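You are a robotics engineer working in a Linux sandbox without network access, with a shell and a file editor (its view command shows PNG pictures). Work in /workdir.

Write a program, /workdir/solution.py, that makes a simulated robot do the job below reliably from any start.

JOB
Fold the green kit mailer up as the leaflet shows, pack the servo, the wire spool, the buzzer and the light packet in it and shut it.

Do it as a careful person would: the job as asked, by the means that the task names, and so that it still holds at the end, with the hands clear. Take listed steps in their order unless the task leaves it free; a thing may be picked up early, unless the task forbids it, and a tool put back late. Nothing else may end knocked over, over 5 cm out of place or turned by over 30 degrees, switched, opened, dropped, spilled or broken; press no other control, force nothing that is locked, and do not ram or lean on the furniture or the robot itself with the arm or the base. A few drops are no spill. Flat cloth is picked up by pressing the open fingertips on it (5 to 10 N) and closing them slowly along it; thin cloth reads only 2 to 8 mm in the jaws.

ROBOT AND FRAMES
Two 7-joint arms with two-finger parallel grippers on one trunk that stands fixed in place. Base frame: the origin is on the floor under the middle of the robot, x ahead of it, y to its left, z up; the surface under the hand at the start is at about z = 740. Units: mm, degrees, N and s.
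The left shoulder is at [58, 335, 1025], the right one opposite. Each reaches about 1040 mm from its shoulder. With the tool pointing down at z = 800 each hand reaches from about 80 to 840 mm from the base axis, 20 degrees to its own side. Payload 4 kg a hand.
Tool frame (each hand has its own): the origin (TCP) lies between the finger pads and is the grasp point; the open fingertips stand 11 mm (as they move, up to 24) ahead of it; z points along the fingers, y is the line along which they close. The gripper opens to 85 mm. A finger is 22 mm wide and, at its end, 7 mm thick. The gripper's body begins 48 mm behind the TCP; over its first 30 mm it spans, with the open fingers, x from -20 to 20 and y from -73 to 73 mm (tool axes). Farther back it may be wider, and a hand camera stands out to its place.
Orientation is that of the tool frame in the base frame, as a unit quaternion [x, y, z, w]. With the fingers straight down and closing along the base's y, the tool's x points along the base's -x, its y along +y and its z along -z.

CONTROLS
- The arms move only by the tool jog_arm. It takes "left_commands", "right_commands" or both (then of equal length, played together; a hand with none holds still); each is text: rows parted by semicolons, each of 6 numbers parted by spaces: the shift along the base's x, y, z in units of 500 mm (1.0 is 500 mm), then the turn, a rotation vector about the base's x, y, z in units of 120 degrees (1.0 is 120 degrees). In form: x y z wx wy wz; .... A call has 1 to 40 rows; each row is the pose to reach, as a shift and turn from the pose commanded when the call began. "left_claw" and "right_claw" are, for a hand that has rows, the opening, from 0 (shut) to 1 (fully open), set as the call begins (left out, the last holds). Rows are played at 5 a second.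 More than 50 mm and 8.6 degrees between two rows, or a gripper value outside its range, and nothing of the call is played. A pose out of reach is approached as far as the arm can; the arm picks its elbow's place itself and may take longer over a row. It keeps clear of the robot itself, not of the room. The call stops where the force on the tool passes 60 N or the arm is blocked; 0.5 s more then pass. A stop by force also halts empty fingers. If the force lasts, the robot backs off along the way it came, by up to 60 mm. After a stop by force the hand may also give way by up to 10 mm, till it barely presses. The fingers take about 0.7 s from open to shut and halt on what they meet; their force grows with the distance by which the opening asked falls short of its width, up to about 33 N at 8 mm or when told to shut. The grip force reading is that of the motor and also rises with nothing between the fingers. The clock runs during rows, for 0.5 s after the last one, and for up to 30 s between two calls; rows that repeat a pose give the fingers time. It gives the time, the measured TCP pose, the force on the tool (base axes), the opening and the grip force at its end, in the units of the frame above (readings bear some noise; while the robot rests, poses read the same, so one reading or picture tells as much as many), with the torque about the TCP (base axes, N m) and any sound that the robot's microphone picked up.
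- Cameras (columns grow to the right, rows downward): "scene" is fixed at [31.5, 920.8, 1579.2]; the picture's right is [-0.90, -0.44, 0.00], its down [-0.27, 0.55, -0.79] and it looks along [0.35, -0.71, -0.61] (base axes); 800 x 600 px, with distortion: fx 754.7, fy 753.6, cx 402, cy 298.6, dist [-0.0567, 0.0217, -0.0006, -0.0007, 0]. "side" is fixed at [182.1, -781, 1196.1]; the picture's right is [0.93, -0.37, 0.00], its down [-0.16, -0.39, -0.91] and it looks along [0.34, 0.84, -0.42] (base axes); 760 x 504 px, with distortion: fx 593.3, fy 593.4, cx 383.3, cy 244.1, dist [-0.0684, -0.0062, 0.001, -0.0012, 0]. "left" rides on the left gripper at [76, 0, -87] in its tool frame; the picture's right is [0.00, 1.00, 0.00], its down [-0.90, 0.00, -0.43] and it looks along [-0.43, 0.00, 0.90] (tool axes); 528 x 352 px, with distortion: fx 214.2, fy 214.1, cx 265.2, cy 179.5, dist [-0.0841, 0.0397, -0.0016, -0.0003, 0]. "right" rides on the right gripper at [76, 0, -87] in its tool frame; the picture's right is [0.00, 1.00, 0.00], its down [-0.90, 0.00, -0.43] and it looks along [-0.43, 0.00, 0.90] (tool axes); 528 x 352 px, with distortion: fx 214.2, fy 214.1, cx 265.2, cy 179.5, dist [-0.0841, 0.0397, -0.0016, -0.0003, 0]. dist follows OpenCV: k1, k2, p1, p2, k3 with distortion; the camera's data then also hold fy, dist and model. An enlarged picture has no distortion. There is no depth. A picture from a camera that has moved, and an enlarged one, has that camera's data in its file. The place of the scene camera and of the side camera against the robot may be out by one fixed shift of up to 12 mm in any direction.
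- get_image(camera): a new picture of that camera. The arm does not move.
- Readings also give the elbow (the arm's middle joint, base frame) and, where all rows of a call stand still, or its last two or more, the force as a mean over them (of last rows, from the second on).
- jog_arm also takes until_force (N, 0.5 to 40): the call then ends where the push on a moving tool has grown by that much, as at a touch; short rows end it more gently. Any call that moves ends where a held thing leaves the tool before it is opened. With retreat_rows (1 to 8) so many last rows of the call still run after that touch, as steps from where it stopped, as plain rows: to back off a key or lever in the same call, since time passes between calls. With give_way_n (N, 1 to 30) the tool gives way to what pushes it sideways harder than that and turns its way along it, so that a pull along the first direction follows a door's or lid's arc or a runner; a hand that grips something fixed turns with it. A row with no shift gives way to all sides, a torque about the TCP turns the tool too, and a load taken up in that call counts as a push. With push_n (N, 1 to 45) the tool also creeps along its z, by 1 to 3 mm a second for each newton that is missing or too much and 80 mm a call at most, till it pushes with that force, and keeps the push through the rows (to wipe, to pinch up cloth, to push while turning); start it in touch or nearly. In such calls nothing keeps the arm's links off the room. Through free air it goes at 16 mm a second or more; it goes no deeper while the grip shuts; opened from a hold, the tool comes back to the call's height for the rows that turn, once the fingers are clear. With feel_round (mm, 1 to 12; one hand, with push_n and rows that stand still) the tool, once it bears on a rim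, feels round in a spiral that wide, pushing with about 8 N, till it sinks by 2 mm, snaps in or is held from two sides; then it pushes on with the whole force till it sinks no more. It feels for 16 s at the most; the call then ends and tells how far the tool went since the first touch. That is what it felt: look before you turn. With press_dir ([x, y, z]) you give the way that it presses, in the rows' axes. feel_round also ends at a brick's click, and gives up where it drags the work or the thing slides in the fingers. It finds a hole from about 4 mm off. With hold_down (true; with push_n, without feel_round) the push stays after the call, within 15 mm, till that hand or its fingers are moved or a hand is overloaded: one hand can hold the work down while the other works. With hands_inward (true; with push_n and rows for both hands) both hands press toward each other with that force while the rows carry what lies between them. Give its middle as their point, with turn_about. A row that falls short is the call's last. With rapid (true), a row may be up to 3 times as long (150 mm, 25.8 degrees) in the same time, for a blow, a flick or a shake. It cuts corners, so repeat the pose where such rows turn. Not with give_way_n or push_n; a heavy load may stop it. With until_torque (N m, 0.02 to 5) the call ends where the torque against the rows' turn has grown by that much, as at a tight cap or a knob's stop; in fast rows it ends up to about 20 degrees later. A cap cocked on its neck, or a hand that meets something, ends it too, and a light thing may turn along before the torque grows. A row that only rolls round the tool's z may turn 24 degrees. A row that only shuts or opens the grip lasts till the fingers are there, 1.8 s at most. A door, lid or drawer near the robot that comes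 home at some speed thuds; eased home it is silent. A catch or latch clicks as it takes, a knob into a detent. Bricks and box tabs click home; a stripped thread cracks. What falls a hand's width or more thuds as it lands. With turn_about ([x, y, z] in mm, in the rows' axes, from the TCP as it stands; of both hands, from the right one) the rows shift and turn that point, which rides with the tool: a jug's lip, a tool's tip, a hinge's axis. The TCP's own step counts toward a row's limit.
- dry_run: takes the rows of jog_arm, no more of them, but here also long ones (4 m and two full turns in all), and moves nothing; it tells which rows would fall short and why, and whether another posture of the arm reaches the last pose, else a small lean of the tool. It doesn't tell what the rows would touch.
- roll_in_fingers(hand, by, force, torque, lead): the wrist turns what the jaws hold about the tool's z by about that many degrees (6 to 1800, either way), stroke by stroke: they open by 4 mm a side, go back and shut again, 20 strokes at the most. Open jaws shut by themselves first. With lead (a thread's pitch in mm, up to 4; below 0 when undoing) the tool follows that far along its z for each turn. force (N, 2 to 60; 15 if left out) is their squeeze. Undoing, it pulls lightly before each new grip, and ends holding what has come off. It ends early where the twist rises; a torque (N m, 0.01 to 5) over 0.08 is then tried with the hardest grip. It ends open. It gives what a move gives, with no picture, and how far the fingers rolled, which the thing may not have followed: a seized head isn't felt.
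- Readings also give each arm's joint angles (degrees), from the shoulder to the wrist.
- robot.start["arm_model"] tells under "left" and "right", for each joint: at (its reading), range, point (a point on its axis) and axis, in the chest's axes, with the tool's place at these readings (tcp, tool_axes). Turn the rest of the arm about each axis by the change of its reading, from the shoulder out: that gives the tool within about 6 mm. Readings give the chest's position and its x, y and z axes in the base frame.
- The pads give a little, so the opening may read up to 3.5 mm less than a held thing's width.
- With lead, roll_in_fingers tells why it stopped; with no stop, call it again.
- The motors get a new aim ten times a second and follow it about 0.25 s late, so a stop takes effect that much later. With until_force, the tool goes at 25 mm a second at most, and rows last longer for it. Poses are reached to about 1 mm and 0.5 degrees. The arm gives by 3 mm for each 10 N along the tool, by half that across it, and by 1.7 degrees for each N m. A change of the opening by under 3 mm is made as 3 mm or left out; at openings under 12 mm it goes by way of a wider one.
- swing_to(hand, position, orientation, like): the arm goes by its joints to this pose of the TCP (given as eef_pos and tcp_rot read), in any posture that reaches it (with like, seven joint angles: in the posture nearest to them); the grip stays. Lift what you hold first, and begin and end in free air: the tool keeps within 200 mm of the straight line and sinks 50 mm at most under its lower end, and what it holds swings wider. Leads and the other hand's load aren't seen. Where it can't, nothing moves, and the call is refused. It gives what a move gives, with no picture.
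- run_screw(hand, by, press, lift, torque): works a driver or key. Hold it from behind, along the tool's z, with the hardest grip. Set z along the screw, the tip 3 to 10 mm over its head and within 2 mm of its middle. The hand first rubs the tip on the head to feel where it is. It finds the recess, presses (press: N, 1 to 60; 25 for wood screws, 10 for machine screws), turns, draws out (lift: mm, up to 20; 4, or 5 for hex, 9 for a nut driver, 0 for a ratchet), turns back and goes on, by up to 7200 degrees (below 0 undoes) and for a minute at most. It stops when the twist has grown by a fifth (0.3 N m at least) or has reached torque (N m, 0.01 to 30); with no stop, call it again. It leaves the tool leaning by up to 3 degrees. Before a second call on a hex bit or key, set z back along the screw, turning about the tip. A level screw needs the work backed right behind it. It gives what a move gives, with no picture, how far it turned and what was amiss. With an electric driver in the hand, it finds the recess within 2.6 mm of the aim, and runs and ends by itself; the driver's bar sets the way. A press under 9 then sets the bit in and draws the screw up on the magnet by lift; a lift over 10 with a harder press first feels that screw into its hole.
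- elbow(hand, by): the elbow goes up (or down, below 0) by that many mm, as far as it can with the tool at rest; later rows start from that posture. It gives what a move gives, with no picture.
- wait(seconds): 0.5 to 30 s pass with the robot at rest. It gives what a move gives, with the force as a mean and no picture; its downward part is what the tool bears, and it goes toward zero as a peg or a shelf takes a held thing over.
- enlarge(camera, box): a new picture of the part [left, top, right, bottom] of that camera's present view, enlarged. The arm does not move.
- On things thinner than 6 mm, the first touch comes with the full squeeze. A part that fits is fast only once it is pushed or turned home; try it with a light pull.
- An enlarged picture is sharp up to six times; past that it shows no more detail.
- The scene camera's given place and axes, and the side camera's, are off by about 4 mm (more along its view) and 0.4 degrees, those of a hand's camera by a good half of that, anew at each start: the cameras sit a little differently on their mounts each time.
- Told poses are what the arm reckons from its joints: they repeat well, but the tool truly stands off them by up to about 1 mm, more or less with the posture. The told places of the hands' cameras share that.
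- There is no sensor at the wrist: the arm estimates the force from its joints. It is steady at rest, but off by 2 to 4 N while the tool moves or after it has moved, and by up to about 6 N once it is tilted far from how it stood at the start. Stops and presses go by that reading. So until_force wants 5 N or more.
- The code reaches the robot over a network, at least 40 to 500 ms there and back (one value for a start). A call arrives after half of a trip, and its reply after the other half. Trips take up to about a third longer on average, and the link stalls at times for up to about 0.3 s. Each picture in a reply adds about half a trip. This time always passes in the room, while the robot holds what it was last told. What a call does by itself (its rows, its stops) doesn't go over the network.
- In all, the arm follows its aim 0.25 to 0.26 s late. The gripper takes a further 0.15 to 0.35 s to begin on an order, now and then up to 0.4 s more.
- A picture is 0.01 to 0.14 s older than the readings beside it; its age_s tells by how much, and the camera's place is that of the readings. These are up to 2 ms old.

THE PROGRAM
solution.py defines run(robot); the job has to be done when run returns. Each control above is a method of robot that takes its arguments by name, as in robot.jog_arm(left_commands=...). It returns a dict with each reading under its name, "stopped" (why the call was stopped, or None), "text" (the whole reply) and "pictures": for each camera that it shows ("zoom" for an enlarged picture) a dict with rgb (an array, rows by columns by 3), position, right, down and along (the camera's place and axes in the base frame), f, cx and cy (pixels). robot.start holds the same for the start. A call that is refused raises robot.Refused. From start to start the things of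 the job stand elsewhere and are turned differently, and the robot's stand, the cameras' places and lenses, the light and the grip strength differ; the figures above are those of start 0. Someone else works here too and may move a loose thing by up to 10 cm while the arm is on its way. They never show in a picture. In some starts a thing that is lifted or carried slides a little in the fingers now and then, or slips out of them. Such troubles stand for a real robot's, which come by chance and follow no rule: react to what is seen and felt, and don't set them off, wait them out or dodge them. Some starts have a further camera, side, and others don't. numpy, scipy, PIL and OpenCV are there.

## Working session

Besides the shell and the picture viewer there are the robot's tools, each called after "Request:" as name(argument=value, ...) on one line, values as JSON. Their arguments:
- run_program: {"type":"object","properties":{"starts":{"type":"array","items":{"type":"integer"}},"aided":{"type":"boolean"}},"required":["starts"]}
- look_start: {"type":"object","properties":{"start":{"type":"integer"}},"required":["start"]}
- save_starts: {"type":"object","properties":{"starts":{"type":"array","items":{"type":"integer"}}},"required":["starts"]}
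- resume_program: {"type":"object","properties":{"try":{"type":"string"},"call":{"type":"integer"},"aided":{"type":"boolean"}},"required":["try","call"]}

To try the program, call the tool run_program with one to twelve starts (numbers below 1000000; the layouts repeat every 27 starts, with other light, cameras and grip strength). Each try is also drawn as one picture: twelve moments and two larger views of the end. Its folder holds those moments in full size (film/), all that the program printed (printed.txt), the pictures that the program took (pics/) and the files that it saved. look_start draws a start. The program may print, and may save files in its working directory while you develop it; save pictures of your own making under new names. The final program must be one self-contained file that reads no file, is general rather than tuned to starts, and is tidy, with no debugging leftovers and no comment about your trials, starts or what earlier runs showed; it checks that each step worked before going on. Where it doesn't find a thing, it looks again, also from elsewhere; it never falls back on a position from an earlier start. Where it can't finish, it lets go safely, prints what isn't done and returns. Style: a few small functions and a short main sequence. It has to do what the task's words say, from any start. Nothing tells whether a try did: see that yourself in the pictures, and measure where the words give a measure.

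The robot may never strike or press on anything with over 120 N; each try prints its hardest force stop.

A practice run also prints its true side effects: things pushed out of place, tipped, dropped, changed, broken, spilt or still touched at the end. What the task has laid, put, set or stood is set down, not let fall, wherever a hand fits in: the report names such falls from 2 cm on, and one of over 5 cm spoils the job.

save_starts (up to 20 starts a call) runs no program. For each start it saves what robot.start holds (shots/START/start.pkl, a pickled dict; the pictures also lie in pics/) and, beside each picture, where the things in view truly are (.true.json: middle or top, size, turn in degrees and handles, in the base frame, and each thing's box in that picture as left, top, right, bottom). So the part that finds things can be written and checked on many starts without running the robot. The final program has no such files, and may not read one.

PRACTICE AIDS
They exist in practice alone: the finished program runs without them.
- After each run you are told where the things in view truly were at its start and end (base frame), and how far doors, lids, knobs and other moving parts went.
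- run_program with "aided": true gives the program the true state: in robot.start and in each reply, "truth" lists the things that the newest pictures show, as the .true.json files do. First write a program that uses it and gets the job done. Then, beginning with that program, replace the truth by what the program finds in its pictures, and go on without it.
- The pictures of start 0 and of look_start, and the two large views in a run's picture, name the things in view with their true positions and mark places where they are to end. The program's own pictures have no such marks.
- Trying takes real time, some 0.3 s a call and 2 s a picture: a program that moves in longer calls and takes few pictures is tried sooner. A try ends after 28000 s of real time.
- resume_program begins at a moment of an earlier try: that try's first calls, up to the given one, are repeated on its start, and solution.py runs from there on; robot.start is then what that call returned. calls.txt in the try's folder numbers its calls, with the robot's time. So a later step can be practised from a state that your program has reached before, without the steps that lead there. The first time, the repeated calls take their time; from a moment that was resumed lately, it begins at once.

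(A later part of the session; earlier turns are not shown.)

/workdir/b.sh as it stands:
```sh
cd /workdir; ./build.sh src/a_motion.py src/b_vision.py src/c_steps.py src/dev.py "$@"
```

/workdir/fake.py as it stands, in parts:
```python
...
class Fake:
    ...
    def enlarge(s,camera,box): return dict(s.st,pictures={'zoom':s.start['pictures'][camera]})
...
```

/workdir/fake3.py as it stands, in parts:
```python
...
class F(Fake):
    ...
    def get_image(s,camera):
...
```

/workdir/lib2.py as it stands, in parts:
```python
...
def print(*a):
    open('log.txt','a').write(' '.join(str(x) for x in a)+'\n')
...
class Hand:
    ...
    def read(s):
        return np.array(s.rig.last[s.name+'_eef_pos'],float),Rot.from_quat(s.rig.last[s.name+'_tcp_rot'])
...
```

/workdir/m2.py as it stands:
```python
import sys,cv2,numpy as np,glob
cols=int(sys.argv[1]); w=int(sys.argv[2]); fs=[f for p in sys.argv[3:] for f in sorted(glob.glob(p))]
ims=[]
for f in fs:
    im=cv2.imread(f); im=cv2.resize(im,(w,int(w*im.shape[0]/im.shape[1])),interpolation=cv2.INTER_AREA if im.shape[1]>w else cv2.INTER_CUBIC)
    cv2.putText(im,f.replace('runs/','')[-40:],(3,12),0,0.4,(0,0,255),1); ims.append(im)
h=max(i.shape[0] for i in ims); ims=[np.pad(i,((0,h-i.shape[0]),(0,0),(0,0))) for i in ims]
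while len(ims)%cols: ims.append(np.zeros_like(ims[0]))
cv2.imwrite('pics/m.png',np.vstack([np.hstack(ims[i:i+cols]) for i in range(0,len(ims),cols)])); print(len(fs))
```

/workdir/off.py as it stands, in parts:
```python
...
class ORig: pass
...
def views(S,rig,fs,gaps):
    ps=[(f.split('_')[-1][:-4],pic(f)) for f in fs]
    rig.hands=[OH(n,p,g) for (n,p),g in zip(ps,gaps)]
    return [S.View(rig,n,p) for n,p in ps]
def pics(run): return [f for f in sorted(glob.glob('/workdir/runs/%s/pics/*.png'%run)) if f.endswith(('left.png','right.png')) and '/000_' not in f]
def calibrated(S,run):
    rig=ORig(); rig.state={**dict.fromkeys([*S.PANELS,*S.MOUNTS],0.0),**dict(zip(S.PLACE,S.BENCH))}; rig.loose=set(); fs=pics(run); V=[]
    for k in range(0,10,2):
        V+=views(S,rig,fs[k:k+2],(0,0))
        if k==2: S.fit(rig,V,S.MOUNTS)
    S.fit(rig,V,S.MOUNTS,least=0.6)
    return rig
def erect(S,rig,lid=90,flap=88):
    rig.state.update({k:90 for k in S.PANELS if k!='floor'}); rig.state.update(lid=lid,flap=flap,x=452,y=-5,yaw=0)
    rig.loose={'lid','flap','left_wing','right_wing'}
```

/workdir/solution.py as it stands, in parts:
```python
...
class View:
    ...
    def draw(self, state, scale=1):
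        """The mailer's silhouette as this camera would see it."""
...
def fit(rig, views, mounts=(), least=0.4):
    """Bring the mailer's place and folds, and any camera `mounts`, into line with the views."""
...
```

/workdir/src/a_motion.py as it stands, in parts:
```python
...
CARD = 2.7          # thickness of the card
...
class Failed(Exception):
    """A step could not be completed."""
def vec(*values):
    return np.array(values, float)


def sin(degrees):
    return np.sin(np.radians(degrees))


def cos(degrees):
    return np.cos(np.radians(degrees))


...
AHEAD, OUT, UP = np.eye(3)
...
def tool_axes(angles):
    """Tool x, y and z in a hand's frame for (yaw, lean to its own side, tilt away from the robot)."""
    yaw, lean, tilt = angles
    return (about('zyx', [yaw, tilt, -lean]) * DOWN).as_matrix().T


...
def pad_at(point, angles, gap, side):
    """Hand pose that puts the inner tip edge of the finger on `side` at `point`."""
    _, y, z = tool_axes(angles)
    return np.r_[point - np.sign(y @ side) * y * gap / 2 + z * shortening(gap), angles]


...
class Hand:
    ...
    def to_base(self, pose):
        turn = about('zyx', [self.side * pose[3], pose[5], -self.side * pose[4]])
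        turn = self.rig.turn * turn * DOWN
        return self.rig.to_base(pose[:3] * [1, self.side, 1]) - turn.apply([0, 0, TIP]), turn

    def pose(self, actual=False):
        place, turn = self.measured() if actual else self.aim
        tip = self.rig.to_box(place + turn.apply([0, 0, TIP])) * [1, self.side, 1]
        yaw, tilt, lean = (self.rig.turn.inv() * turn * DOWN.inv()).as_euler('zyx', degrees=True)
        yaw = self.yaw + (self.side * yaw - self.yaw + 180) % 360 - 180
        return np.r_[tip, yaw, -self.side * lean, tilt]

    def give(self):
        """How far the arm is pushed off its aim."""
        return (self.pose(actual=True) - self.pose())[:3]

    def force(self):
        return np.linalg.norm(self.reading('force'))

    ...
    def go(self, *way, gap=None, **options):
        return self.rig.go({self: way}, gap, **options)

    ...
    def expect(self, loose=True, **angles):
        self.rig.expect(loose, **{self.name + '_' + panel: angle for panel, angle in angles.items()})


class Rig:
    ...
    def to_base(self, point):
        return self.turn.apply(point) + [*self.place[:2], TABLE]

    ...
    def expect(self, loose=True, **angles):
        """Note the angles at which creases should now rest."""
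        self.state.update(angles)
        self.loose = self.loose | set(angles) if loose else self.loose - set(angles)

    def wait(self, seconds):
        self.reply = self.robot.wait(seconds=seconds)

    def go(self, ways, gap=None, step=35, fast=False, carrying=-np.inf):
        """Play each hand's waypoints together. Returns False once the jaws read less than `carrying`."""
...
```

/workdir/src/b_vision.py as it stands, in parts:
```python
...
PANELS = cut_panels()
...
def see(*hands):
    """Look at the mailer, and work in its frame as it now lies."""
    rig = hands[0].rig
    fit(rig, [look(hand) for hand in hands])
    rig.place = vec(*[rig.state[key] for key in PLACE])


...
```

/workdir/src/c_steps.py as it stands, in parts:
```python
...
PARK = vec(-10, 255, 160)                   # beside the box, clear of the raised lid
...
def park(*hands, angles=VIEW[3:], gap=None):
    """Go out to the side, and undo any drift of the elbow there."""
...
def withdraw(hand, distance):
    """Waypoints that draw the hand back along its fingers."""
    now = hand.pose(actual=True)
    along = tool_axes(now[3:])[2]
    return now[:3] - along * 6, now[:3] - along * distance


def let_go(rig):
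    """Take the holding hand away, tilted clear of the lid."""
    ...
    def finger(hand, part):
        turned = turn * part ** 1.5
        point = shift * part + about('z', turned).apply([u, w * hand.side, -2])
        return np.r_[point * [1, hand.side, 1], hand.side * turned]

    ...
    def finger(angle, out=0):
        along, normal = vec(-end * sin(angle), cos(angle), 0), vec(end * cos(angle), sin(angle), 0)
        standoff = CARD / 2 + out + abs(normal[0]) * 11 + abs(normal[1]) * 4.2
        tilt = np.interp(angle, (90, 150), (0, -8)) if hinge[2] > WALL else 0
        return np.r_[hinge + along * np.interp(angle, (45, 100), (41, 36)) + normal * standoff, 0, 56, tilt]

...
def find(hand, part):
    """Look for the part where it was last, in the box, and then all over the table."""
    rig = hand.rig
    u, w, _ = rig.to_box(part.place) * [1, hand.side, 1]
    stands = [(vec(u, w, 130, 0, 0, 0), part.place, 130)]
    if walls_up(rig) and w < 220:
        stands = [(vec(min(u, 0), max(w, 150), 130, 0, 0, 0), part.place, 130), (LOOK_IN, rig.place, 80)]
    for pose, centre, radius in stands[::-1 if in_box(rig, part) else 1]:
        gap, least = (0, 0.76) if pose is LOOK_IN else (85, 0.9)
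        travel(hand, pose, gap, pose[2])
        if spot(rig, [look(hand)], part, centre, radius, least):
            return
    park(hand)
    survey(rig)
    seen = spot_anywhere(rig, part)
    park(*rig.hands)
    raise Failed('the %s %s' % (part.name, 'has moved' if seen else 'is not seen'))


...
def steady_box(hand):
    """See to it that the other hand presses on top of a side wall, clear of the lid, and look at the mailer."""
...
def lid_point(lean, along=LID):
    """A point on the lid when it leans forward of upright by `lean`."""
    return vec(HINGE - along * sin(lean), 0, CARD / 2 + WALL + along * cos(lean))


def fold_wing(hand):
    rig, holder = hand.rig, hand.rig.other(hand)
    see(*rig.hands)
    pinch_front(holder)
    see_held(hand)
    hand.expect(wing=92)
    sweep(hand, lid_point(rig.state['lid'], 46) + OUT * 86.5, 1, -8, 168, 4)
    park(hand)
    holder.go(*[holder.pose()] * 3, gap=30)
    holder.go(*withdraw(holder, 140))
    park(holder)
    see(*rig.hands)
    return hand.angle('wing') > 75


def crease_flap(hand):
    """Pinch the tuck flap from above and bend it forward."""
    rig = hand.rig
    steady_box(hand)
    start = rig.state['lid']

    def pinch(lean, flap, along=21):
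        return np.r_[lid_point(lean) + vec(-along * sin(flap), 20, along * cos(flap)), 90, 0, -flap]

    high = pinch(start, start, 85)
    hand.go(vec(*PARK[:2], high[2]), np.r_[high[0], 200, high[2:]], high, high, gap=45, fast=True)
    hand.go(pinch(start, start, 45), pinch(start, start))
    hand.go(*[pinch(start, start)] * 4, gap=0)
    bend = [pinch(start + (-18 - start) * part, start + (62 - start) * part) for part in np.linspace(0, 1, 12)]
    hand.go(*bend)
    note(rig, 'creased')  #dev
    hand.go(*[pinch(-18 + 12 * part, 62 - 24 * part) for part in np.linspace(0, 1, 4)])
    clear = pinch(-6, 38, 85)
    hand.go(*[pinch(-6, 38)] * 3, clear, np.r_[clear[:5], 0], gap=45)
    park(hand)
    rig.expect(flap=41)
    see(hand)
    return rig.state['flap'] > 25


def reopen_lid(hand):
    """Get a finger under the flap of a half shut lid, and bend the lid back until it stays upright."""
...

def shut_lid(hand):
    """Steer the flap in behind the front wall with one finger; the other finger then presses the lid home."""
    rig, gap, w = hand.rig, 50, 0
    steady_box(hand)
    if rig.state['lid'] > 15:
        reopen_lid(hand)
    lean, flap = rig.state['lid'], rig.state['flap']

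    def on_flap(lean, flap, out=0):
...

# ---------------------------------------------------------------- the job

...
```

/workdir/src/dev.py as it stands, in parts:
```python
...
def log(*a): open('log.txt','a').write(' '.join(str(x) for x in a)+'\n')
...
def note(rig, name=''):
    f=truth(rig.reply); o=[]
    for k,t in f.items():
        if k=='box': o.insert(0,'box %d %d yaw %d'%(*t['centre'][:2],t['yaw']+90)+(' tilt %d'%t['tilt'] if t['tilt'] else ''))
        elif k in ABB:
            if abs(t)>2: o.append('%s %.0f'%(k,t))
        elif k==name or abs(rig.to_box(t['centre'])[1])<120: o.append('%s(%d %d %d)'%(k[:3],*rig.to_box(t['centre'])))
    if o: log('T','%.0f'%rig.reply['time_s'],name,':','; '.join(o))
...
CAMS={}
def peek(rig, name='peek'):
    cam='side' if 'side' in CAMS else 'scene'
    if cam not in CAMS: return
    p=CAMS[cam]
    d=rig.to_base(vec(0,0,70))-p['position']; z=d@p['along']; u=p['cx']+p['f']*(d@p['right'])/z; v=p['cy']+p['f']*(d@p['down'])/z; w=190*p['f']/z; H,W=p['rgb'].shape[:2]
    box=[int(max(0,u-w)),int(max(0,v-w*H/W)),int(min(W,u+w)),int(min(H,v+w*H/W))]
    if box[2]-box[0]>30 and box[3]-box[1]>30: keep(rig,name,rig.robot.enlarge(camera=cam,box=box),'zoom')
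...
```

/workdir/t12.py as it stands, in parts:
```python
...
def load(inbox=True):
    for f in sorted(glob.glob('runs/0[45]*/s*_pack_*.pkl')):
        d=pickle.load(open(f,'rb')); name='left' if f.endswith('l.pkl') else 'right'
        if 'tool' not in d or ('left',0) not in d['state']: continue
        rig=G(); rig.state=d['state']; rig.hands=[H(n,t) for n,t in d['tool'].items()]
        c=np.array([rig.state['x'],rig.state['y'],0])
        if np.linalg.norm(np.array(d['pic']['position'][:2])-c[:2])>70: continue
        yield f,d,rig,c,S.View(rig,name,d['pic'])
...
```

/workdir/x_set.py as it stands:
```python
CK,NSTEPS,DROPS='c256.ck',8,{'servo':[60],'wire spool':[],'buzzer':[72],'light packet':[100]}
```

View /workdir/pics/m.png

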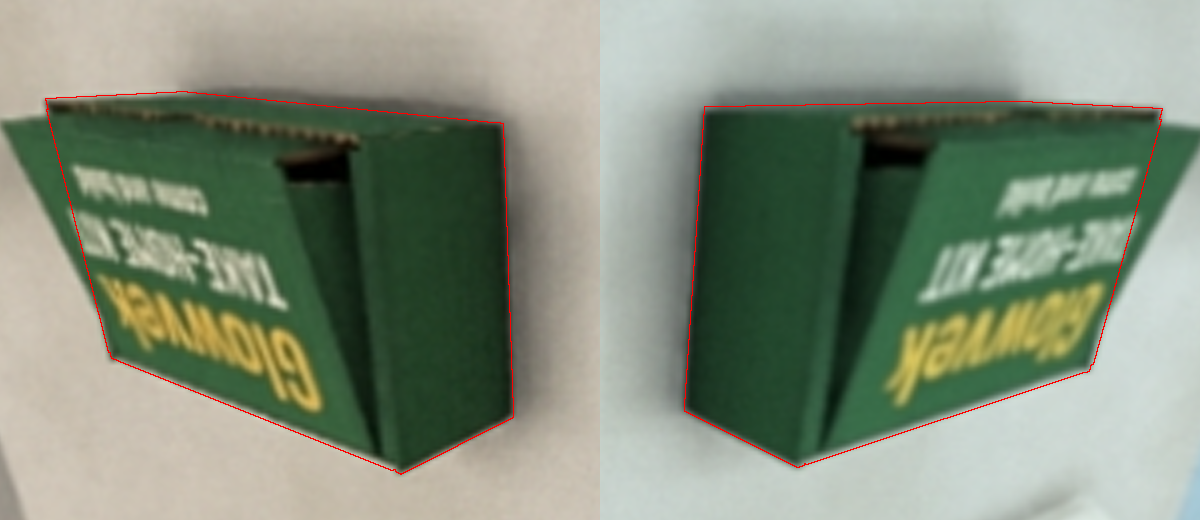

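```bash
cd /workdir && cat > t17.py <<'P'
import solution as S, off, numpy as np, glob, pickle, os
C=pickle.load(open('cal.pk','rb')) if os.path.exists('cal.pk') else {}
def test(run,fs):
    if run not in C: C[run]=off.calibrated(S,run).state; pickle.dump(C,open('cal.pk','wb'))
    rig=off.ORig(); rig.state=dict(C[run]); off.erect(S,rig,90,108); rig.loose={'lid'}
    V=off.views(S,rig,fs,(85,50)); out=[]
    S.compare=None
    try:
        S.fit(rig,V); a=rig.state['lid']; S.fit(rig,V)
        extra=sum(np.count_nonzero(v.card&~S.cv2.dilate(v.draw({**rig.state,'lid':90}).astype('u1'),np.ones((3,3))).astype(bool)&v.draw({**rig.state,'lid':70})) for v in V)
        print(run[9:],'%.1f %.1f x%d'%(a,rig.state['lid'],extra),end=' | ',flush=True)
    except S.Failed: print(run,'fail',end=' | ')
for d in sorted(glob.glob('runs/061*'))+sorted(glob.glob('runs/052*')):
    run=d[5:]; test(run,off.pics(run)[-2:])
test('061_start20009',['runs/061_start20009/pics/451_left.png','runs/061_start20009/pics/452_right.png'])
P
time python3 t17.py
```

```text
20001 92.0 96.2 x0 | 20002 93.9 95.5 x0 | 20003 93.0 94.1 x0 | 20004 93.0 96.0 x0 | 20005 94.2 96.1 x0 | 20006 93.6 96.7 x0 | 20007 91.5 92.8 x0 | 20008 101.3 103.7 x0 | 20009 99.7 100.7 x0 | 20010 92.0 96.2 x0 | 20011 77.8 77.8 x345 | 20012 91.6 93.2 x0 | 10004 91.7 93.1 x0 | 1001 91.4 94.1 x0 | 11004 92.2 94.3 x0 | 12004 94.1 97.6 x0 | 2028 91.8 94.9 x0 | 3029 92.4 94.5 x0 | 4056 108.7 109.2 x0 | 5003 55.7 55.7 x903 | 6030 93.0 94.4 x0 | 7030 93.5 95.1 x0 | 8003 91.7 93.3 x0 | 9004 92.7 95.3 x0 | 20009 80.4 80.4 x213 | 
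real	1m48.468s
user	1m48.187s
sys	0m0.776s
```

```bash
cd /workdir && python3 - <<'P'
p='src/c_steps.py'; s=open(p).read()
def rep(a,b):
    global s
    assert s.count(a)==1,a
    s=s.replace(a,b)
rep('''def fold_wing(hand):''','''def come_over(hand, pose, gap):
    """Come in from the side at the height of `pose`."""
    hand.go(vec(*PARK[:2], pose[2]), np.r_[pose[0], 200, pose[2:]], pose, pose, gap=gap, fast=True)


def fold_wing(hand):''')
rep('''    high = pinch(start, start, 85)
    hand.go(vec(*PARK[:2], high[2]), np.r_[high[0], 200, high[2:]], high, high, gap=45, fast=True)
''','''    come_over(hand, pinch(start, start, 85), 45)
''')
rep('''    rig = hand.rig
    start, flap = rig.state['lid'], rig.state['flap']

    def under(lean, out=0, w=62):''','''    rig = hand.rig
    rig.expect(flap=70)
    see(hand)
    start, flap = rig.state['lid'], rig.state['flap']

    def under(lean, out=0, w=62):''')
a=s.index('def shut_lid('); b=s.index('# ---------------------------------------------------------------- the job')
s=s[:a]+'''def tuck_flap(hand, gap):
    """Steer the flap in behind the front wall with the nearer finger, which brings the lid along."""
    def on_flap(lean, flap, out=0):
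        heading = lean + flap
        tilt = np.interp(heading, (35, 105, 140, 165), (15, 0, -12, -16))
        out += CARD / 2 + 7 * max(0, sin(90 - tilt - heading))
        point = lid_point(lean) + 38 * vec(-sin(heading), 0, cos(heading)) + out * vec(cos(heading), 0, sin(heading))
        return pad_at(point, (90, 0, tilt), gap, -AHEAD)

    lean, flap = hand.rig.state['lid'], hand.rig.state['flap']
    come_over(hand, on_flap(lean, flap, 10) + np.r_[UP * 50, 0, 0, 0], gap)
    hand.go(on_flap(lean, flap, 10), on_flap(lean, flap), on_flap(lean + 15, flap + 8),
            on_flap(24, flap + 20), on_flap(29, max(80, flap + 25)), step=8)
    note(hand.rig, 'shutting')  #dev
    for angles in (36, 99), (46, 110), (53, 114), (59, 113), (65, 109):
        firm = on_flap(*angles) - np.r_[hand.give()[0], np.zeros(5)]
        hand.go(firm, firm, step=6)
        note(hand.rig, 'shutting')  #dev
    peek(hand.rig)  #dev
    if hand.force() > 14:
        raise Failed('the tuck flap has landed on the front wall')


def shut_lid(hand):
    """Tuck the flap in, and press the lid home with the farther finger, where the camera clears the other hand."""
    def on_lid(lean, along, tilt=0):
        point = lid_point(lean, along) + vec(cos(lean), 0, sin(lean)) * CARD / 2 + OUT * PRESS_W
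        return pad_at(point, (90, 0, tilt), gap, AHEAD)

    rig, gap = hand.rig, 50
    steady_box(hand)
    if rig.state['lid'] > 66:
        come_over(hand, on_lid(45, 78), gap)
    else:
        if rig.state['lid'] > 15:
            reopen_lid(hand)
        tuck_flap(hand, gap)
    rig.expect(False, flap=108)     # out of sight in the box, so that only the lid shapes the outline
    hand.go(on_lid(70, 66, -10), on_lid(78, 78), step=5)
    note(rig, 'entered')  #dev
    hand.go(on_lid(85, 84), on_lid(95, 85), on_lid(95, 85), step=5)
    note(rig, 'pressed')  #dev
    peek(rig)  #dev
    rig.wait(10)
    hand.go(*withdraw(hand, 120))
    park(hand)
    let_go(rig)
    rig.wait(5)
    rig.expect(lid=90)
    see(*rig.hands)
    peek(rig)  #dev
    return rig.state['lid'] > 88


'''+s[b:]
open(p,'w').write(s)
P
cat > x_res2.py <<'P'
def select(rig, steps):
    rig.state=dict(pickle.load(open('/workdir/cal.pk','rb'))[RUN]); rig.state.update({k:90 for k in PANELS if k!='floor'}); rig.state.update(lid=-5,flap=41,x=452,y=-8,yaw=0)
    rig.loose={'lid','flap','left_wing','right_wing'}; rig.holder=rig.left
    import json
    for c in 'scene','side':
        try: p=json.load(open('/workdir/runs/%s/pics/000_%s.json'%(RUN,c)))
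        except OSError: continue
        CAMS[c]={**{k:np.array(v) if isinstance(v,list) else v for k,v in p.items()},'rgb':np.zeros((600,800,3) if c=='scene' else (504,760,3))}
    see(rig.right); see(rig.right)
    return steps[-1:]
_shut=shut_lid
def shut_lid(hand):
    global PRESS_W
    PRESS_W=WS.pop(0) if len(WS)>1 else WS[0]
    return _shut(hand)
P
echo "RUN,WS='061_start20011',[0,25]" > x_set.py; ./b.sh x_res2.py x_set.py; python3 -c "import solution"
```

```text
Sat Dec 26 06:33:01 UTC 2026
```

Request:
resume_program(try="061_start20011", call=381, aided=true)

```text
start 20011: the program ran to its end; ended at 1038 s after 24 calls; force stops 0; side effects: none; picture: runs/062_start20011/film.png
truly, at the start (base frame, mm): green kit mailer middle [327.0, 8.0, 741.0], turned -84.0 degrees; servo middle [617.0, 330.0, 749.0], turned -37.0 degrees; green kit mailer inside top [331.0, 8.0, 743.0], turned -84.0 degrees; wire spool middle [484.0, 236.0, 750.0], turned -162.0 degrees; buzzer middle [580.0, -191.0, 748.0], turned -55.0 degrees; light packet middle [456.0, -225.0, 749.0], turned 168.0 degrees; green kit mailer left lid wing middle [488.0, 137.0, 741.0], turned to 0.0 degrees (shut 90.0, open 0.0); green kit mailer left back ear middle [400.0, 137.0, 741.0], turned to 0.0 degrees (shut 90.0, open 0.0); green kit mailer right back ear middle [426.0, -102.0, 741.0], turned to 0.0 degrees (shut 90.0, open 0.0); green kit mailer lid middle [500.0, 27.0, 741.0], turned to -0.0 degrees (shut 90.0, open 0.0); green kit mailer tuck flap middle [582.0, 36.0, 741.0], turned to -0.0 degrees (shut 90.0, open 0.0); green kit mailer left wall top middle [309.0, 172.0, 741.0], turned to 0.0 degrees (shut 90.0, open 0.0); green kit mailer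 left inner wall middle [305.0, 206.0, 741.0], turned to 0.0 degrees (shut 90.0, open 0.0); green kit mailer right lid wing middle [513.0, -82.0, 741.0], turned to 0.0 degrees (shut 90.0, open 0.0); green kit mailer right wall top middle [345.0, -156.0, 741.0], turned to 0.0 degrees (shut 90.0, open 0.0); green kit mailer right outer wall middle [341.0, -121.0, 741.0], turned to -0.0 degrees (shut 90.0, open 0.0)
truly, at the end (base frame, mm): green kit mailer middle [439.0, -14.0, 741.0], turned -98.0 degrees; servo middle [460.0, -53.0, 752.0], turned -98.0 degrees; green kit mailer inside top [443.0, -15.0, 743.0], turned -98.0 degrees; wire spool middle [471.0, 9.0, 753.0], turned -171.0 degrees; buzzer middle [424.0, 35.0, 751.0], turned -70.0 degrees; light packet middle [412.0, -33.0, 752.0], turned -99.0 degrees; green kit mailer right wall top middle [425.0, -109.0, 805.0], turned to 87.5 degrees (shut 90.0, open 0.0); green kit mailer left wall top middle [452.0, 80.0, 804.0], turned to 93.1 degrees (shut 90.0, open 0.0); green kit mailer right outer wall middle [425.0, -112.0, 773.0], turned to 89.6 degrees (shut 90.0, open 0.0); green kit mailer right back ear middle [456.0, -113.0, 771.0], turned to 89.5 degrees (shut 90.0, open 0.0); green kit mailer right inner wall middle [426.0, -105.0, 774.0], turned to 91.8 degrees (shut 90.0, open 0.0); green kit mailer right lid wing middle [428.0, -100.0, 779.0], turned to 92.7 degrees (shut 90.0, open 0.0); green kit mailer left outer wall middle [453.0, 83.0, 773.0], turned to 89.6 degrees (shut 90.0, open 0.0); green kit mailer left front ear middle [421.0, 84.0, 772.0], turned to 89.5 degrees (shut 90.0, open 0.0); green kit mailer right front ear middle [394.0, -104.0, 772.0], turned to 89.5 degrees (shut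 90.0, open 0.0); green kit mailer left inner wall middle [452.0, 76.0, 773.0], turned to 86.3 degrees (shut 90.0, open 0.0)
truly, parts that move: green kit mailer left lid wing turns from 90 (shut) to 0 (open) degrees: 0 at the start, 0 to 160.4 on the way, 93.5 at the end; green kit mailer left back ear turns from 90 (shut) to 0 (open) degrees: 0 at the start, -63.4 to 146.2 on the way, 89.5 at the end; green kit mailer right back ear turns from 90 (shut) to 0 (open) degrees: 0 at the start, -63.4 to 141.5 on the way, 89.5 at the end; green kit mailer lid turns from 90 (shut) to 0 (open) degrees: -0 at the start, -11.3 to 91.2 on the way, 91.2 at the end; green kit mailer tuck flap turns from 90 (shut) to 0 (open) degrees: -0 at the start, -0 to 115.6 on the way, 88.4 at the end; green kit mailer left wall top turns from 90 (shut) to 0 (open) degrees: 0 at the start, -0.5 to 99.4 on the way, 93.1 at the end; green kit mailer left inner wall turns from 90 (shut) to 0 (open) degrees: 0 at the start, 0 to 102.6 on the way, 86.3 at the end; green kit mailer right lid wing turns from 90 (shut) to 0 (open) degrees: 0 at the start, -0.9 to 159.9 on the way, 92.7 at the end
The mailer is folded, packed and shut.
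```

```bash
cd /workdir; grep -v "^S" runs/062*/log.txt | sed 's/\.0\b//g; s/\[ */[/g; s/  */ /g' | sed -E 's/; (FW|BW|[LR](FE|BE|OW|WT|IW)) -?[0-9]+//g; s/; (ser|wir|buz|lig)\([^)]*\)//g' | cut -c1-220; python3 m2.py 2 600 'runs/062*/s00[345]*.jpg'
```

```text
V 973 s001 q0.86 (452.5 -11 0) err(0.5 -1 0) L-3 TF39 LLW92 RLW90
V 973 s002 q0.86 (452.5 -10.9 0.1) err(0.5 -0.9 0.1) L-3 TF39 LLW99[94] RLW89[93]
. 982 come_over r 75.3 -0.2 253.3 90 0 15 F[-1 0 0] e[-0.1 -0.2 -0.3] g50 j[19 56 -44 34 25 109 46]
. 987 tuck_flap r -8.7 -0.1 146.9 90 1 -1 F[-1 2 5] e[-1.1 -0.1 1.1] g50 j[14 40 -45 88 31 64 25]
T 987 shutting : box 452 -10 yaw 0; TF 77; L 29; LLW 93; RLW 93
. 989 tuck_flap r -10.9 -0.4 129.1 90 0 -10 F[-1 1 5] e[-1.9 -0.4 1.2] g51 j[18 36 -40 98 38 53 15]
T 989 shutting : box 452 -10 yaw 0; TF 98; L 35; LLW 93; RLW 93
. 991 tuck_flap r -12.9 -0.2 109.8 90 0 -14 F[-3 1 5] e[-1.3 -0.2 0.8] g51 j[22 35 -36 103 44 47 8]
T 991 shutting : box 452 -10 yaw 0; TF 112; L 45; LLW 93; RLW 93
. 993 tuck_flap r -15.1 0.3 97.3 90 0 -16 F[-1 0 4] e[-1.1 0.3 0.3] g50 j[24 35 -34 105 48 44 4]
T 993 shutting : box 452 -10 yaw 0; TF 115; L 48; LLW 94; RLW 93
. 995 tuck_flap r -17 -0 89.4 90 0 -16 F[0 1 6] e[0.4 -0. 2.6] g52 j[26 36 -32 107 50 42 1]
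T 995 shutting : box 452 -10 yaw 0; TF 116; L 53; LLW 94; RLW 93
! 997 tuck_flap r -20.3 0.4 80.8 90 0 -17 F[-1 1 1] e[0. 0. 0.] g52 j[28 36 -31 108 51 41 -1] stopped in row 3 (right hand): the held thing left the tool; the commanded pose is now the measured one
! 999 tuck_flap r -22.1 -0.1 77.3 90 -0 -16 F[0 0 1] e[0. 0. 0.] g51 j[28 36 -31 108 51 41 -2] l -13.9 122.4 31 -0 32 -0 F[-2 1 -1] e[0. 0. 0.] g85 j[-36 68 -70 118 64 32 114] stopped in row 1 (right hand): the held thin
. 1000 tuck_flap r -22.3 0.1 77.1 90 0 -16 F[1 0 3] e[0.6 0.1 0.6] g51 j[28 36 -31 108 51 41 -2] l -13.7 122 30.8 -0 32 -0 F[-3 3 0] e[0.2 0.4 0.6] g85 j[-36 68 -70 118 64 32 114]
T 1000 shutting : box 456 -11 yaw 0; TF 104; L 68; LLW 100; RLW 93
. 1003 shut_lid r -43.6 -0.3 79.9 90 0 -0 F[3 2 5] e[0.9 -0.3 1.3] g51 j[16 43 -42 97 34 54 18]
T 1003 entered : box 442 -14 yaw -7; TF 102; L 73; LLW 101; RLW 93
. 1006 shut_lid r -52.8 -1.1 58.9 90 0 -0 F[2 2 11] e[0.5 -1.1 4. ] g52 j[18 44 -40 100 36 50 16]
T 1006 pressed : box 439 -14 yaw -8; L 91; TF 88; LLW 94
. 1020 shut_lid r -54.2 -0.7 178.2 90 0 0 F[0 1 0] e[-0.5 -0. -0.7] g50 j[14 35 -47 90 27 67 24]
. 1025 park r -10.8 253.8 159.1 -0 35 0 F[2 2 0] e[-0.8 -1.2 -0.9] g50 j[-63 64 -89 109 36 59 148]
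. 1027 let_go l -27.3 177.4 119.3 -0 32 -6 F[-2 2 -1] e[-0.7 -0.2 -0.1] g85 j[-51 59 -84 124 56 37 118]
. 1029 park l -9.3 254.8 159.9 0 35 -0 F[-2 2 -1] e[0.7 -0.2 -0.1] g85 j[-61 67 -94 110 42 60 138]
V 1035 s006 q0.98 (439.2 -15.2 -8.3) err(0.2 -1.2 -0.3) L92 LLW99 RLW89[93]
3
```

View /workdir/pics/m.png

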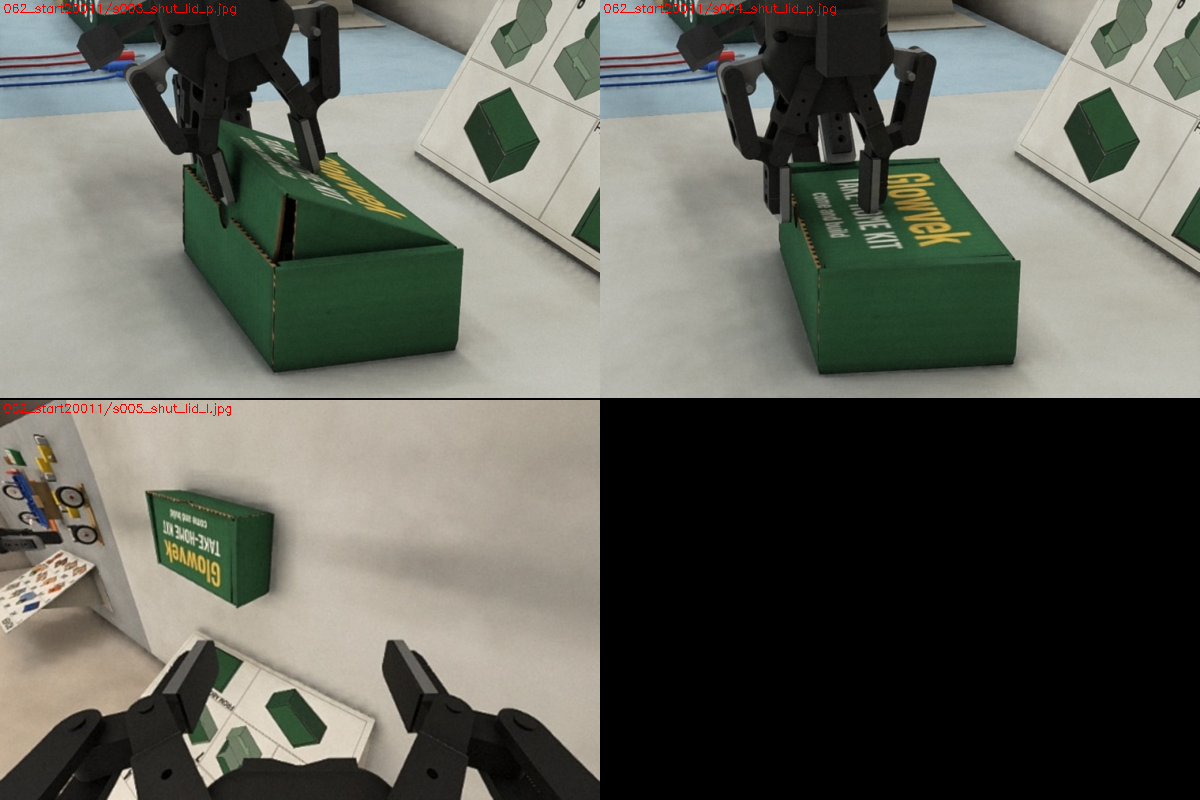

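```bash
cd /workdir && cat > solution.py <<'P'
import cv2,numpy as np,json,glob
def run(robot):
    s=robot.start
    print(s['text'][:1500])
    for cam in 'side','scene':
        try: p=robot.get_image(camera=cam)['pictures'][cam]
        except Exception as e: continue
        d=np.array([450,-5,830])-p['position']; z=d@p['along']; u=p['cx']+p['f']*(d@p['right'])/z; v=p['cy']+p['f']*(d@p['down'])/z; w=220*p['f']/z; H,W=p['rgb'].shape[:2]
        r=robot.enlarge(camera=cam,box=[int(max(0,u-w)),int(max(0,v-w*H/W)),int(min(W,u+w)),int(min(H,v+w*H/W))])
        cv2.imwrite('z_%s.jpg'%cam,r['pictures']['zoom']['rgb'][:,:,::-1])
    for cam in 'left','right':
        cv2.imwrite('z_%s.jpg'%cam,robot.get_image(camera=cam)['pictures'][cam]['rgb'][:,:,::-1])
P
```

```text
(no output)
```

Request:
resume_program(try="061_start20011", call=391)

```text
start 20011: the program ran to its end; ended at 1005 s after 6 calls; force stops 0; side effects: kit mailer lid is still touched; kit mailer left roll is still touched; kit mailer left dust is still touched; picture: runs/063_start20011/film.png
truly, at the start (base frame, mm): green kit mailer middle [327.0, 8.0, 741.0], turned -84.0 degrees; servo middle [617.0, 330.0, 749.0], turned -37.0 degrees; green kit mailer inside top [331.0, 8.0, 743.0], turned -84.0 degrees; wire spool middle [484.0, 236.0, 750.0], turned -162.0 degrees; buzzer middle [580.0, -191.0, 748.0], turned -55.0 degrees; light packet middle [456.0, -225.0, 749.0], turned 168.0 degrees; green kit mailer left lid wing middle [488.0, 137.0, 741.0], turned to 0.0 degrees (shut 90.0, open 0.0); green kit mailer left back ear middle [400.0, 137.0, 741.0], turned to 0.0 degrees (shut 90.0, open 0.0); green kit mailer right back ear middle [426.0, -102.0,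 741.0], turned to 0.0 degrees (shut 90.0, open 0.0); green kit mailer lid middle [500.0, 27.0, 741.0], turned to -0.0 degrees (shut 90.0, open 0.0); green kit mailer tuck flap middle [582.0, 36.0, 741.0], turned to -0.0 degrees (shut 90.0, open 0.0); green kit mailer left wall top middle [309.0, 172.0, 741.0], turned to 0.0 degrees (shut 90.0, open 0.0); green kit mailer left inner wall middle [305.0, 206.0, 741.0], turned to 0.0 degrees (shut 90.0, open 0.0); green kit mailer right lid wing middle [513.0, -82.0, 741.0], turned to 0.0 degrees (shut 90.0, open 0.0); green kit mailer right wall top middle [345.0, -156.0, 741.0], turned to 0.0 degrees (shut 90.0, open 0.0); green kit mailer right outer wall middle [341.0, -121.0, 741.0], turned to -0.0 degrees (shut 90.0, open 0.0)
truly, at the end (base frame, mm): green kit mailer middle [449.0, -12.0, 741.0], turned -91.0 degrees; servo middle [474.0, -47.0, 752.0], turned -91.0 degrees; buzzer middle [429.0, 35.0, 751.0], turned -63.0 degrees; light packet middle [425.0, -33.0, 752.0], turned -92.0 degrees; green kit mailer tuck flap middle [396.0, -11.0, 800.0], turned to 100.5 degrees (shut 90.0, open 0.0); green kit mailer left outer wall middle [451.0, 87.0, 773.0], turned to 89.4 degrees (shut 90.0, open 0.0); green kit mailer lid middle [451.0, -12.0, 817.0], turned to 76.1 degrees (shut 90.0, open 0.0); green kit mailer left wall top middle [451.0, 84.0, 804.0], turned to 95.4 degrees (shut 90.0, open 0.0); green kit mailer left front ear middle [419.0, 84.0, 772.0], turned to 89.5 degrees (shut 90.0, open 0.0); green kit mailer left inner wall middle [451.0, 80.0, 773.0], turned to 84.9 degrees (shut 90.0, open 0.0); green kit mailer left lid wing middle [448.0, 61.0, 799.0], turned to 129.3 degrees (shut 90.0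, open 0.0); green kit mailer front wall middle [392.0, -11.0, 773.0], turned to 89.3 degrees (shut 90.0, open 0.0); green kit mailer right lid wing middle [444.0, -97.0, 794.0], turned to 92.7 degrees (shut 90.0, open 0.0); green kit mailer right wall top middle [448.0, -107.0, 805.0], turned to 87.6 degrees (shut 90.0, open 0.0); green kit mailer back wall middle [505.0, -12.0, 773.0], turned to 91.2 degrees (shut 90.0, open 0.0); green kit mailer right inner wall middle [448.0, -103.0, 774.0], turned to 91.8 degrees (shut 90.0, open 0.0)
truly, parts that move: green kit mailer left lid wing turns from 90 (shut) to 0 (open) degrees: 0 at the start, 0 to 129.3 on the way, 129.3 at the end; green kit mailer left back ear turns from 90 (shut) to 0 (open) degrees: 0 at the start, 0 to 90 on the way, 89.5 at the end; green kit mailer right back ear turns from 90 (shut) to 0 (open) degrees: 0 at the start, 0 to 0 on the way, 0 at the end; green kit mailer lid turns from 90 (shut) to 0 (open) degrees: -0 at the start, -1.2 to 76.1 on the way, 76.1 at the end; green kit mailer tuck flap turns from 90 (shut) to 0 (open) degrees: -0 at the start, -0 to 116.9 on the way, 100.5 at the end; green kit mailer left wall top turns from 90 (shut) to 0 (open) degrees: 0 at the start, 0 to 95.4 on the way, 95.4 at the end; green kit mailer left inner wall turns from 90 (shut) to 0 (open) degrees: 0 at the start, 0 to 86.4 on the way, 84.9 at the end; green kit mailer right lid wing turns from 90 (shut) to 0 (open) degrees: 0 at the start, 0 to 92.8 on the way, 92.7 at the end
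time_s: 1001.0
left_eef_pos: [437.7, 124.1, 790.0]
left_tcp_rot: [0.0, 0.961, -0.276, 0.003]
left_force: [-4.5, 5.1, 17.5]
left_torque: [-1.61, 0.17, 0.27]
left_finger_gap: 85.5
left_grip_force: 0.3
left_joint angles: [-35.4, 67.3, -69.7, 118.4, 64.2, 31.7, 113.8]
left_elbow: [369.0, 560.8, 1193.1]
right_eef_pos: [410.8, -10.7, 837.4]
right_tcp_rot: [0.709, 0.704, 0.019, 0.015]
right_force: [13.5, -5.8, 30.5]
right_torque: [-0.07, -0.71, 0.11]
right_finger_gap: 56.8
right_grip_force: 12.4
right_joint angles: [17.5, 42.4, -41.0, 99.2, 37.7, 50.6, 14.2]
right_elbow: [330.0, -252.0, 1338.0]
right joints allow a turn about the tool's z of: [280.0, -180.0]
chest position: [-0.5, 0.1, 1024.7]
chest axes: [[1.0, 0.0, 0.0005], [0.0, 1.0, 0.0001], [-0.0005, -0.0001, 1.0]]
```

```bash
cd /workdir; python3 m2.py 2 700 'runs/063*/z_*.jpg'
```

```text
4
```

View /workdir/pics/m.png

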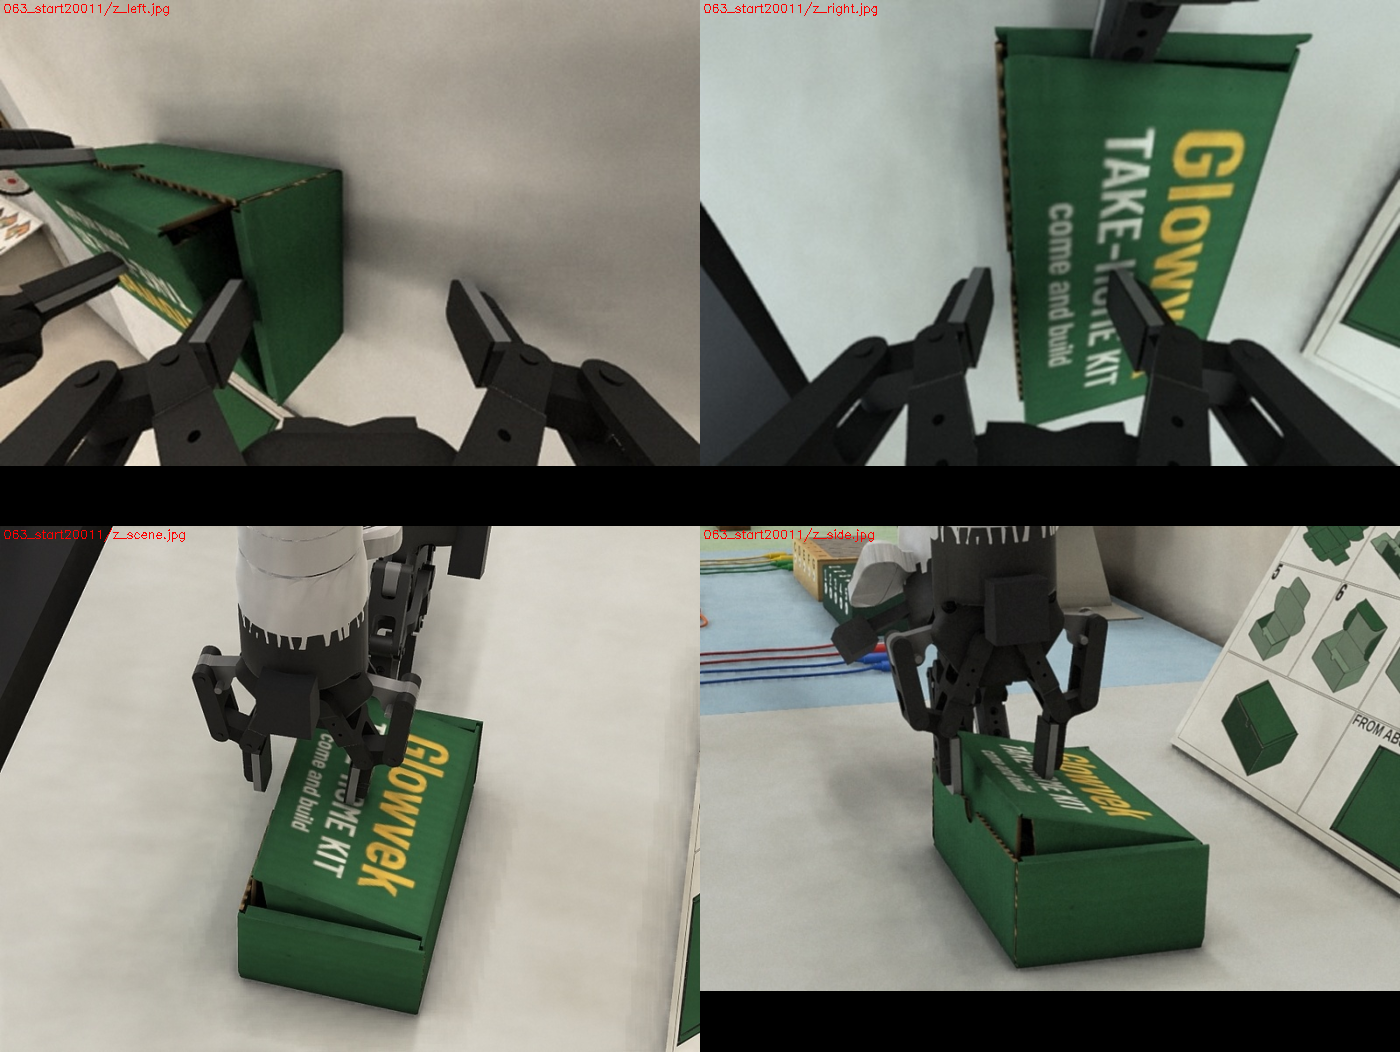

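```bash
cd /workdir && python3 - <<'P'
p='src/c_steps.py'; s=open(p).read()
a=s.index('def shut_lid('); b=s.index('# ---------------------------------------------------------------- the job')
s=s[:a]+'''def shut_lid(hand):
    """Tuck the flap in, take the holding hand out of the lid's way and press the lid home with the farther finger."""
    def on_lid(lean, along=78, tilt=0):
        return pad_at(lid_point(lean, along) + vec(cos(lean), 0, sin(lean)) * CARD / 2, (90, 0, tilt), gap, AHEAD)

    rig, gap = hand.rig, 50
    steady_box(hand)
    if rig.state['lid'] > 66:
        come_over(hand, on_lid(45), gap)
    else:
        if rig.state['lid'] > 15:
            reopen_lid(hand)
        tuck_flap(hand, gap)
        hand.go(on_lid(70, 66, -10), on_lid(71), step=5)
    note(rig, 'entered')  #dev
    let_go(rig)
    hand.go(*[on_lid(lean) for lean in (72, 80, 88, 96, 96)], step=5)
    note(rig, 'pressed')  #dev
    peek(rig)  #dev
    rig.wait(10)
    hand.go(*withdraw(hand, 120))
    park(hand)
    rig.wait(8)
    rig.expect(lid=90)
    rig.expect(False, flap=108)     # out of sight in the box, so that only the lid shapes the outline
    see(*rig.hands)
    peek(rig)  #dev
    return rig.state['lid'] > 88


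'''+s[b:]
open(p,'w').write(s)
p='x_res2.py'; s=open(p).read()
s=s[:s.index('_shut=')].replace("    return steps[-1:]","""    pose=pad_at(vec(-15,97,66),(0,30,0),85,-OUT); along=tool_axes(pose[3:])[2]
    rig.left.go(pose+np.r_[(along*[.55,.55,0]-UP)*13,0,0,0]); rig.left.aim=rig.left.to_base(pose+np.r_[(along*[.55,.55,0]-UP)*13,0,0,0]) if 0 else rig.left.aim
    return steps[-1:]""")
s=s.replace("    see(rig.right); see(rig.right)\n","""    see(rig.right); see(rig.right)
    pose=pad_at(vec(-15,97,66),(0,30,0),85,-OUT); along=tool_axes(pose[3:])[2]
    rig.left.aim=rig.left.to_base(pose+np.r_[(along*[.55,.55,0]-UP)*13,0,0,0]); log('T',rig.left.give())
""")
s='\n'.join(l for l in s.split('\n') if 'if 0 else' not in l)
open(p,'w').write(s)
P
cat x_res2.py | tail -7; echo "RUN='061_start20011'" > x_set.py; ./b.sh x_res2.py x_set.py; python3 -c "import solution"
cat > lid.sh <<'P'
grep -v "^S" runs/$(ls runs | tail -1)/log.txt | sed 's/ j\[[^]]*\]//g; s/\.0\b//g; s/\[ */[/g; s/  */ /g' | sed -E 's/; (FW|BW|[LR](FE|BE|OW|WT|IW)) -?[0-9]+//g; s/; (ser|wir|buz|lig)\([^)]*\)//g' | grep -v -E " (park|come_over) " | cut -c1-170
P
chmod +x lid.sh
```

```text
        except OSError: continue
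        CAMS[c]={**{k:np.array(v) if isinstance(v,list) else v for k,v in p.items()},'rgb':np.zeros((600,800,3) if c=='scene' else (504,760,3))}
    see(rig.right); see(rig.right)
    pose=pad_at(vec(-15,97,66),(0,30,0),85,-OUT); along=tool_axes(pose[3:])[2]
    rig.left.aim=rig.left.to_base(pose+np.r_[(along*[.55,.55,0]-UP)*13,0,0,0]); log('T',rig.left.give())
    pose=pad_at(vec(-15,97,66),(0,30,0),85,-OUT); along=tool_axes(pose[3:])[2]
    return steps[-1:]
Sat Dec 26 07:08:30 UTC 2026
```

Request:
resume_program(try="061_start20011", call=381, aided=true)

```text
start 20011: the program ran to its end; ended at 1039 s after 23 calls; force stops 0; side effects: none; picture: runs/064_start20011/film.png
truly, at the start (base frame, mm): green kit mailer middle [327.0, 8.0, 741.0], turned -84.0 degrees; servo middle [617.0, 330.0, 749.0], turned -37.0 degrees; green kit mailer inside top [331.0, 8.0, 743.0], turned -84.0 degrees; wire spool middle [484.0, 236.0, 750.0], turned -162.0 degrees; buzzer middle [580.0, -191.0, 748.0], turned -55.0 degrees; light packet middle [456.0, -225.0, 749.0], turned 168.0 degrees; green kit mailer left lid wing middle [488.0, 137.0, 741.0], turned to 0.0 degrees (shut 90.0, open 0.0); green kit mailer left back ear middle [400.0, 137.0, 741.0], turned to 0.0 degrees (shut 90.0, open 0.0); green kit mailer right back ear middle [426.0, -102.0, 741.0], turned to 0.0 degrees (shut 90.0, open 0.0); green kit mailer lid middle [500.0, 27.0, 741.0], turned to -0.0 degrees (shut 90.0, open 0.0); green kit mailer tuck flap middle [582.0, 36.0, 741.0], turned to -0.0 degrees (shut 90.0, open 0.0); green kit mailer left wall top middle [309.0, 172.0, 741.0], turned to 0.0 degrees (shut 90.0, open 0.0); green kit mailer left inner wall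 middle [305.0, 206.0, 741.0], turned to 0.0 degrees (shut 90.0, open 0.0); green kit mailer right lid wing middle [513.0, -82.0, 741.0], turned to 0.0 degrees (shut 90.0, open 0.0); green kit mailer right wall top middle [345.0, -156.0, 741.0], turned to 0.0 degrees (shut 90.0, open 0.0); green kit mailer right outer wall middle [341.0, -121.0, 741.0], turned to -0.0 degrees (shut 90.0, open 0.0)
truly, at the end (base frame, mm): green kit mailer middle [450.0, -11.0, 741.0], turned -91.0 degrees; wire spool middle [478.0, 16.0, 753.0], turned -164.0 degrees; buzzer middle [429.0, 36.0, 751.0], turned -63.0 degrees; green kit mailer right wall top middle [448.0, -106.0, 805.0], turned to 87.6 degrees (shut 90.0, open 0.0); green kit mailer left wall top middle [451.0, 84.0, 804.0], turned to 94.2 degrees (shut 90.0, open 0.0); green kit mailer right outer wall middle [448.0, -110.0, 773.0], turned to 89.6 degrees (shut 90.0, open 0.0); green kit mailer left outer wall middle [451.0, 87.0, 773.0], turned to 89.6 degrees (shut 90.0, open 0.0); green kit mailer right inner wall middle [449.0, -102.0, 774.0], turned to 91.8 degrees (shut 90.0, open 0.0); green kit mailer right lid wing middle [449.0, -97.0, 779.0], turned to 92.7 degrees (shut 90.0, open 0.0); green kit mailer left inner wall middle [451.0, 80.0, 773.0], turned to 85.1 degrees (shut 90.0, open 0.0); green kit mailer left lid wing middle [452.0, 75.0, 779.0], turned to 93.4 degrees (shut 90.0, open 0.0); green kit mailer left back ear middle [482.0, 84.0, 771.0], turned to 89.5 degrees (shut 90.0, open 0.0); green kit mailer lid middle [450.0, -11.0, 802.0], turned to 91.2 degrees (shut 90.0, open 0.0); green kit mailer tuck flap middle [396.0, -10.0, 772.0], turned to 88.4 degrees (shut 90.0, open 0.0); green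 kit mailer front wall middle [393.0, -10.0, 773.0], turned to 89.2 degrees (shut 90.0, open 0.0); green kit mailer back wall middle [505.0, -12.0, 773.0], turned to 91.2 degrees (shut 90.0, open 0.0)
truly, parts that move: green kit mailer left lid wing turns from 90 (shut) to 0 (open) degrees: 0 at the start, 0 to 109.3 on the way, 93.4 at the end; green kit mailer left back ear turns from 90 (shut) to 0 (open) degrees: 0 at the start, 0 to 90 on the way, 89.5 at the end; green kit mailer right back ear turns from 90 (shut) to 0 (open) degrees: 0 at the start, 0 to 89.5 on the way, 89.5 at the end; green kit mailer lid turns from 90 (shut) to 0 (open) degrees: -0 at the start, -1.2 to 91.2 on the way, 91.2 at the end; green kit mailer tuck flap turns from 90 (shut) to 0 (open) degrees: -0 at the start, -0 to 115.2 on the way, 88.4 at the end; green kit mailer left wall top turns from 90 (shut) to 0 (open) degrees: 0 at the start, 0 to 94.2 on the way, 94.2 at the end; green kit mailer left inner wall turns from 90 (shut) to 0 (open) degrees: 0 at the start, 0 to 86.3 on the way, 85.1 at the end; green kit mailer right lid wing turns from 90 (shut) to 0 (open) degrees: 0 at the start, 0 to 92.8 on the way, 92.7 at the end
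The mailer is folded, packed and shut.
```

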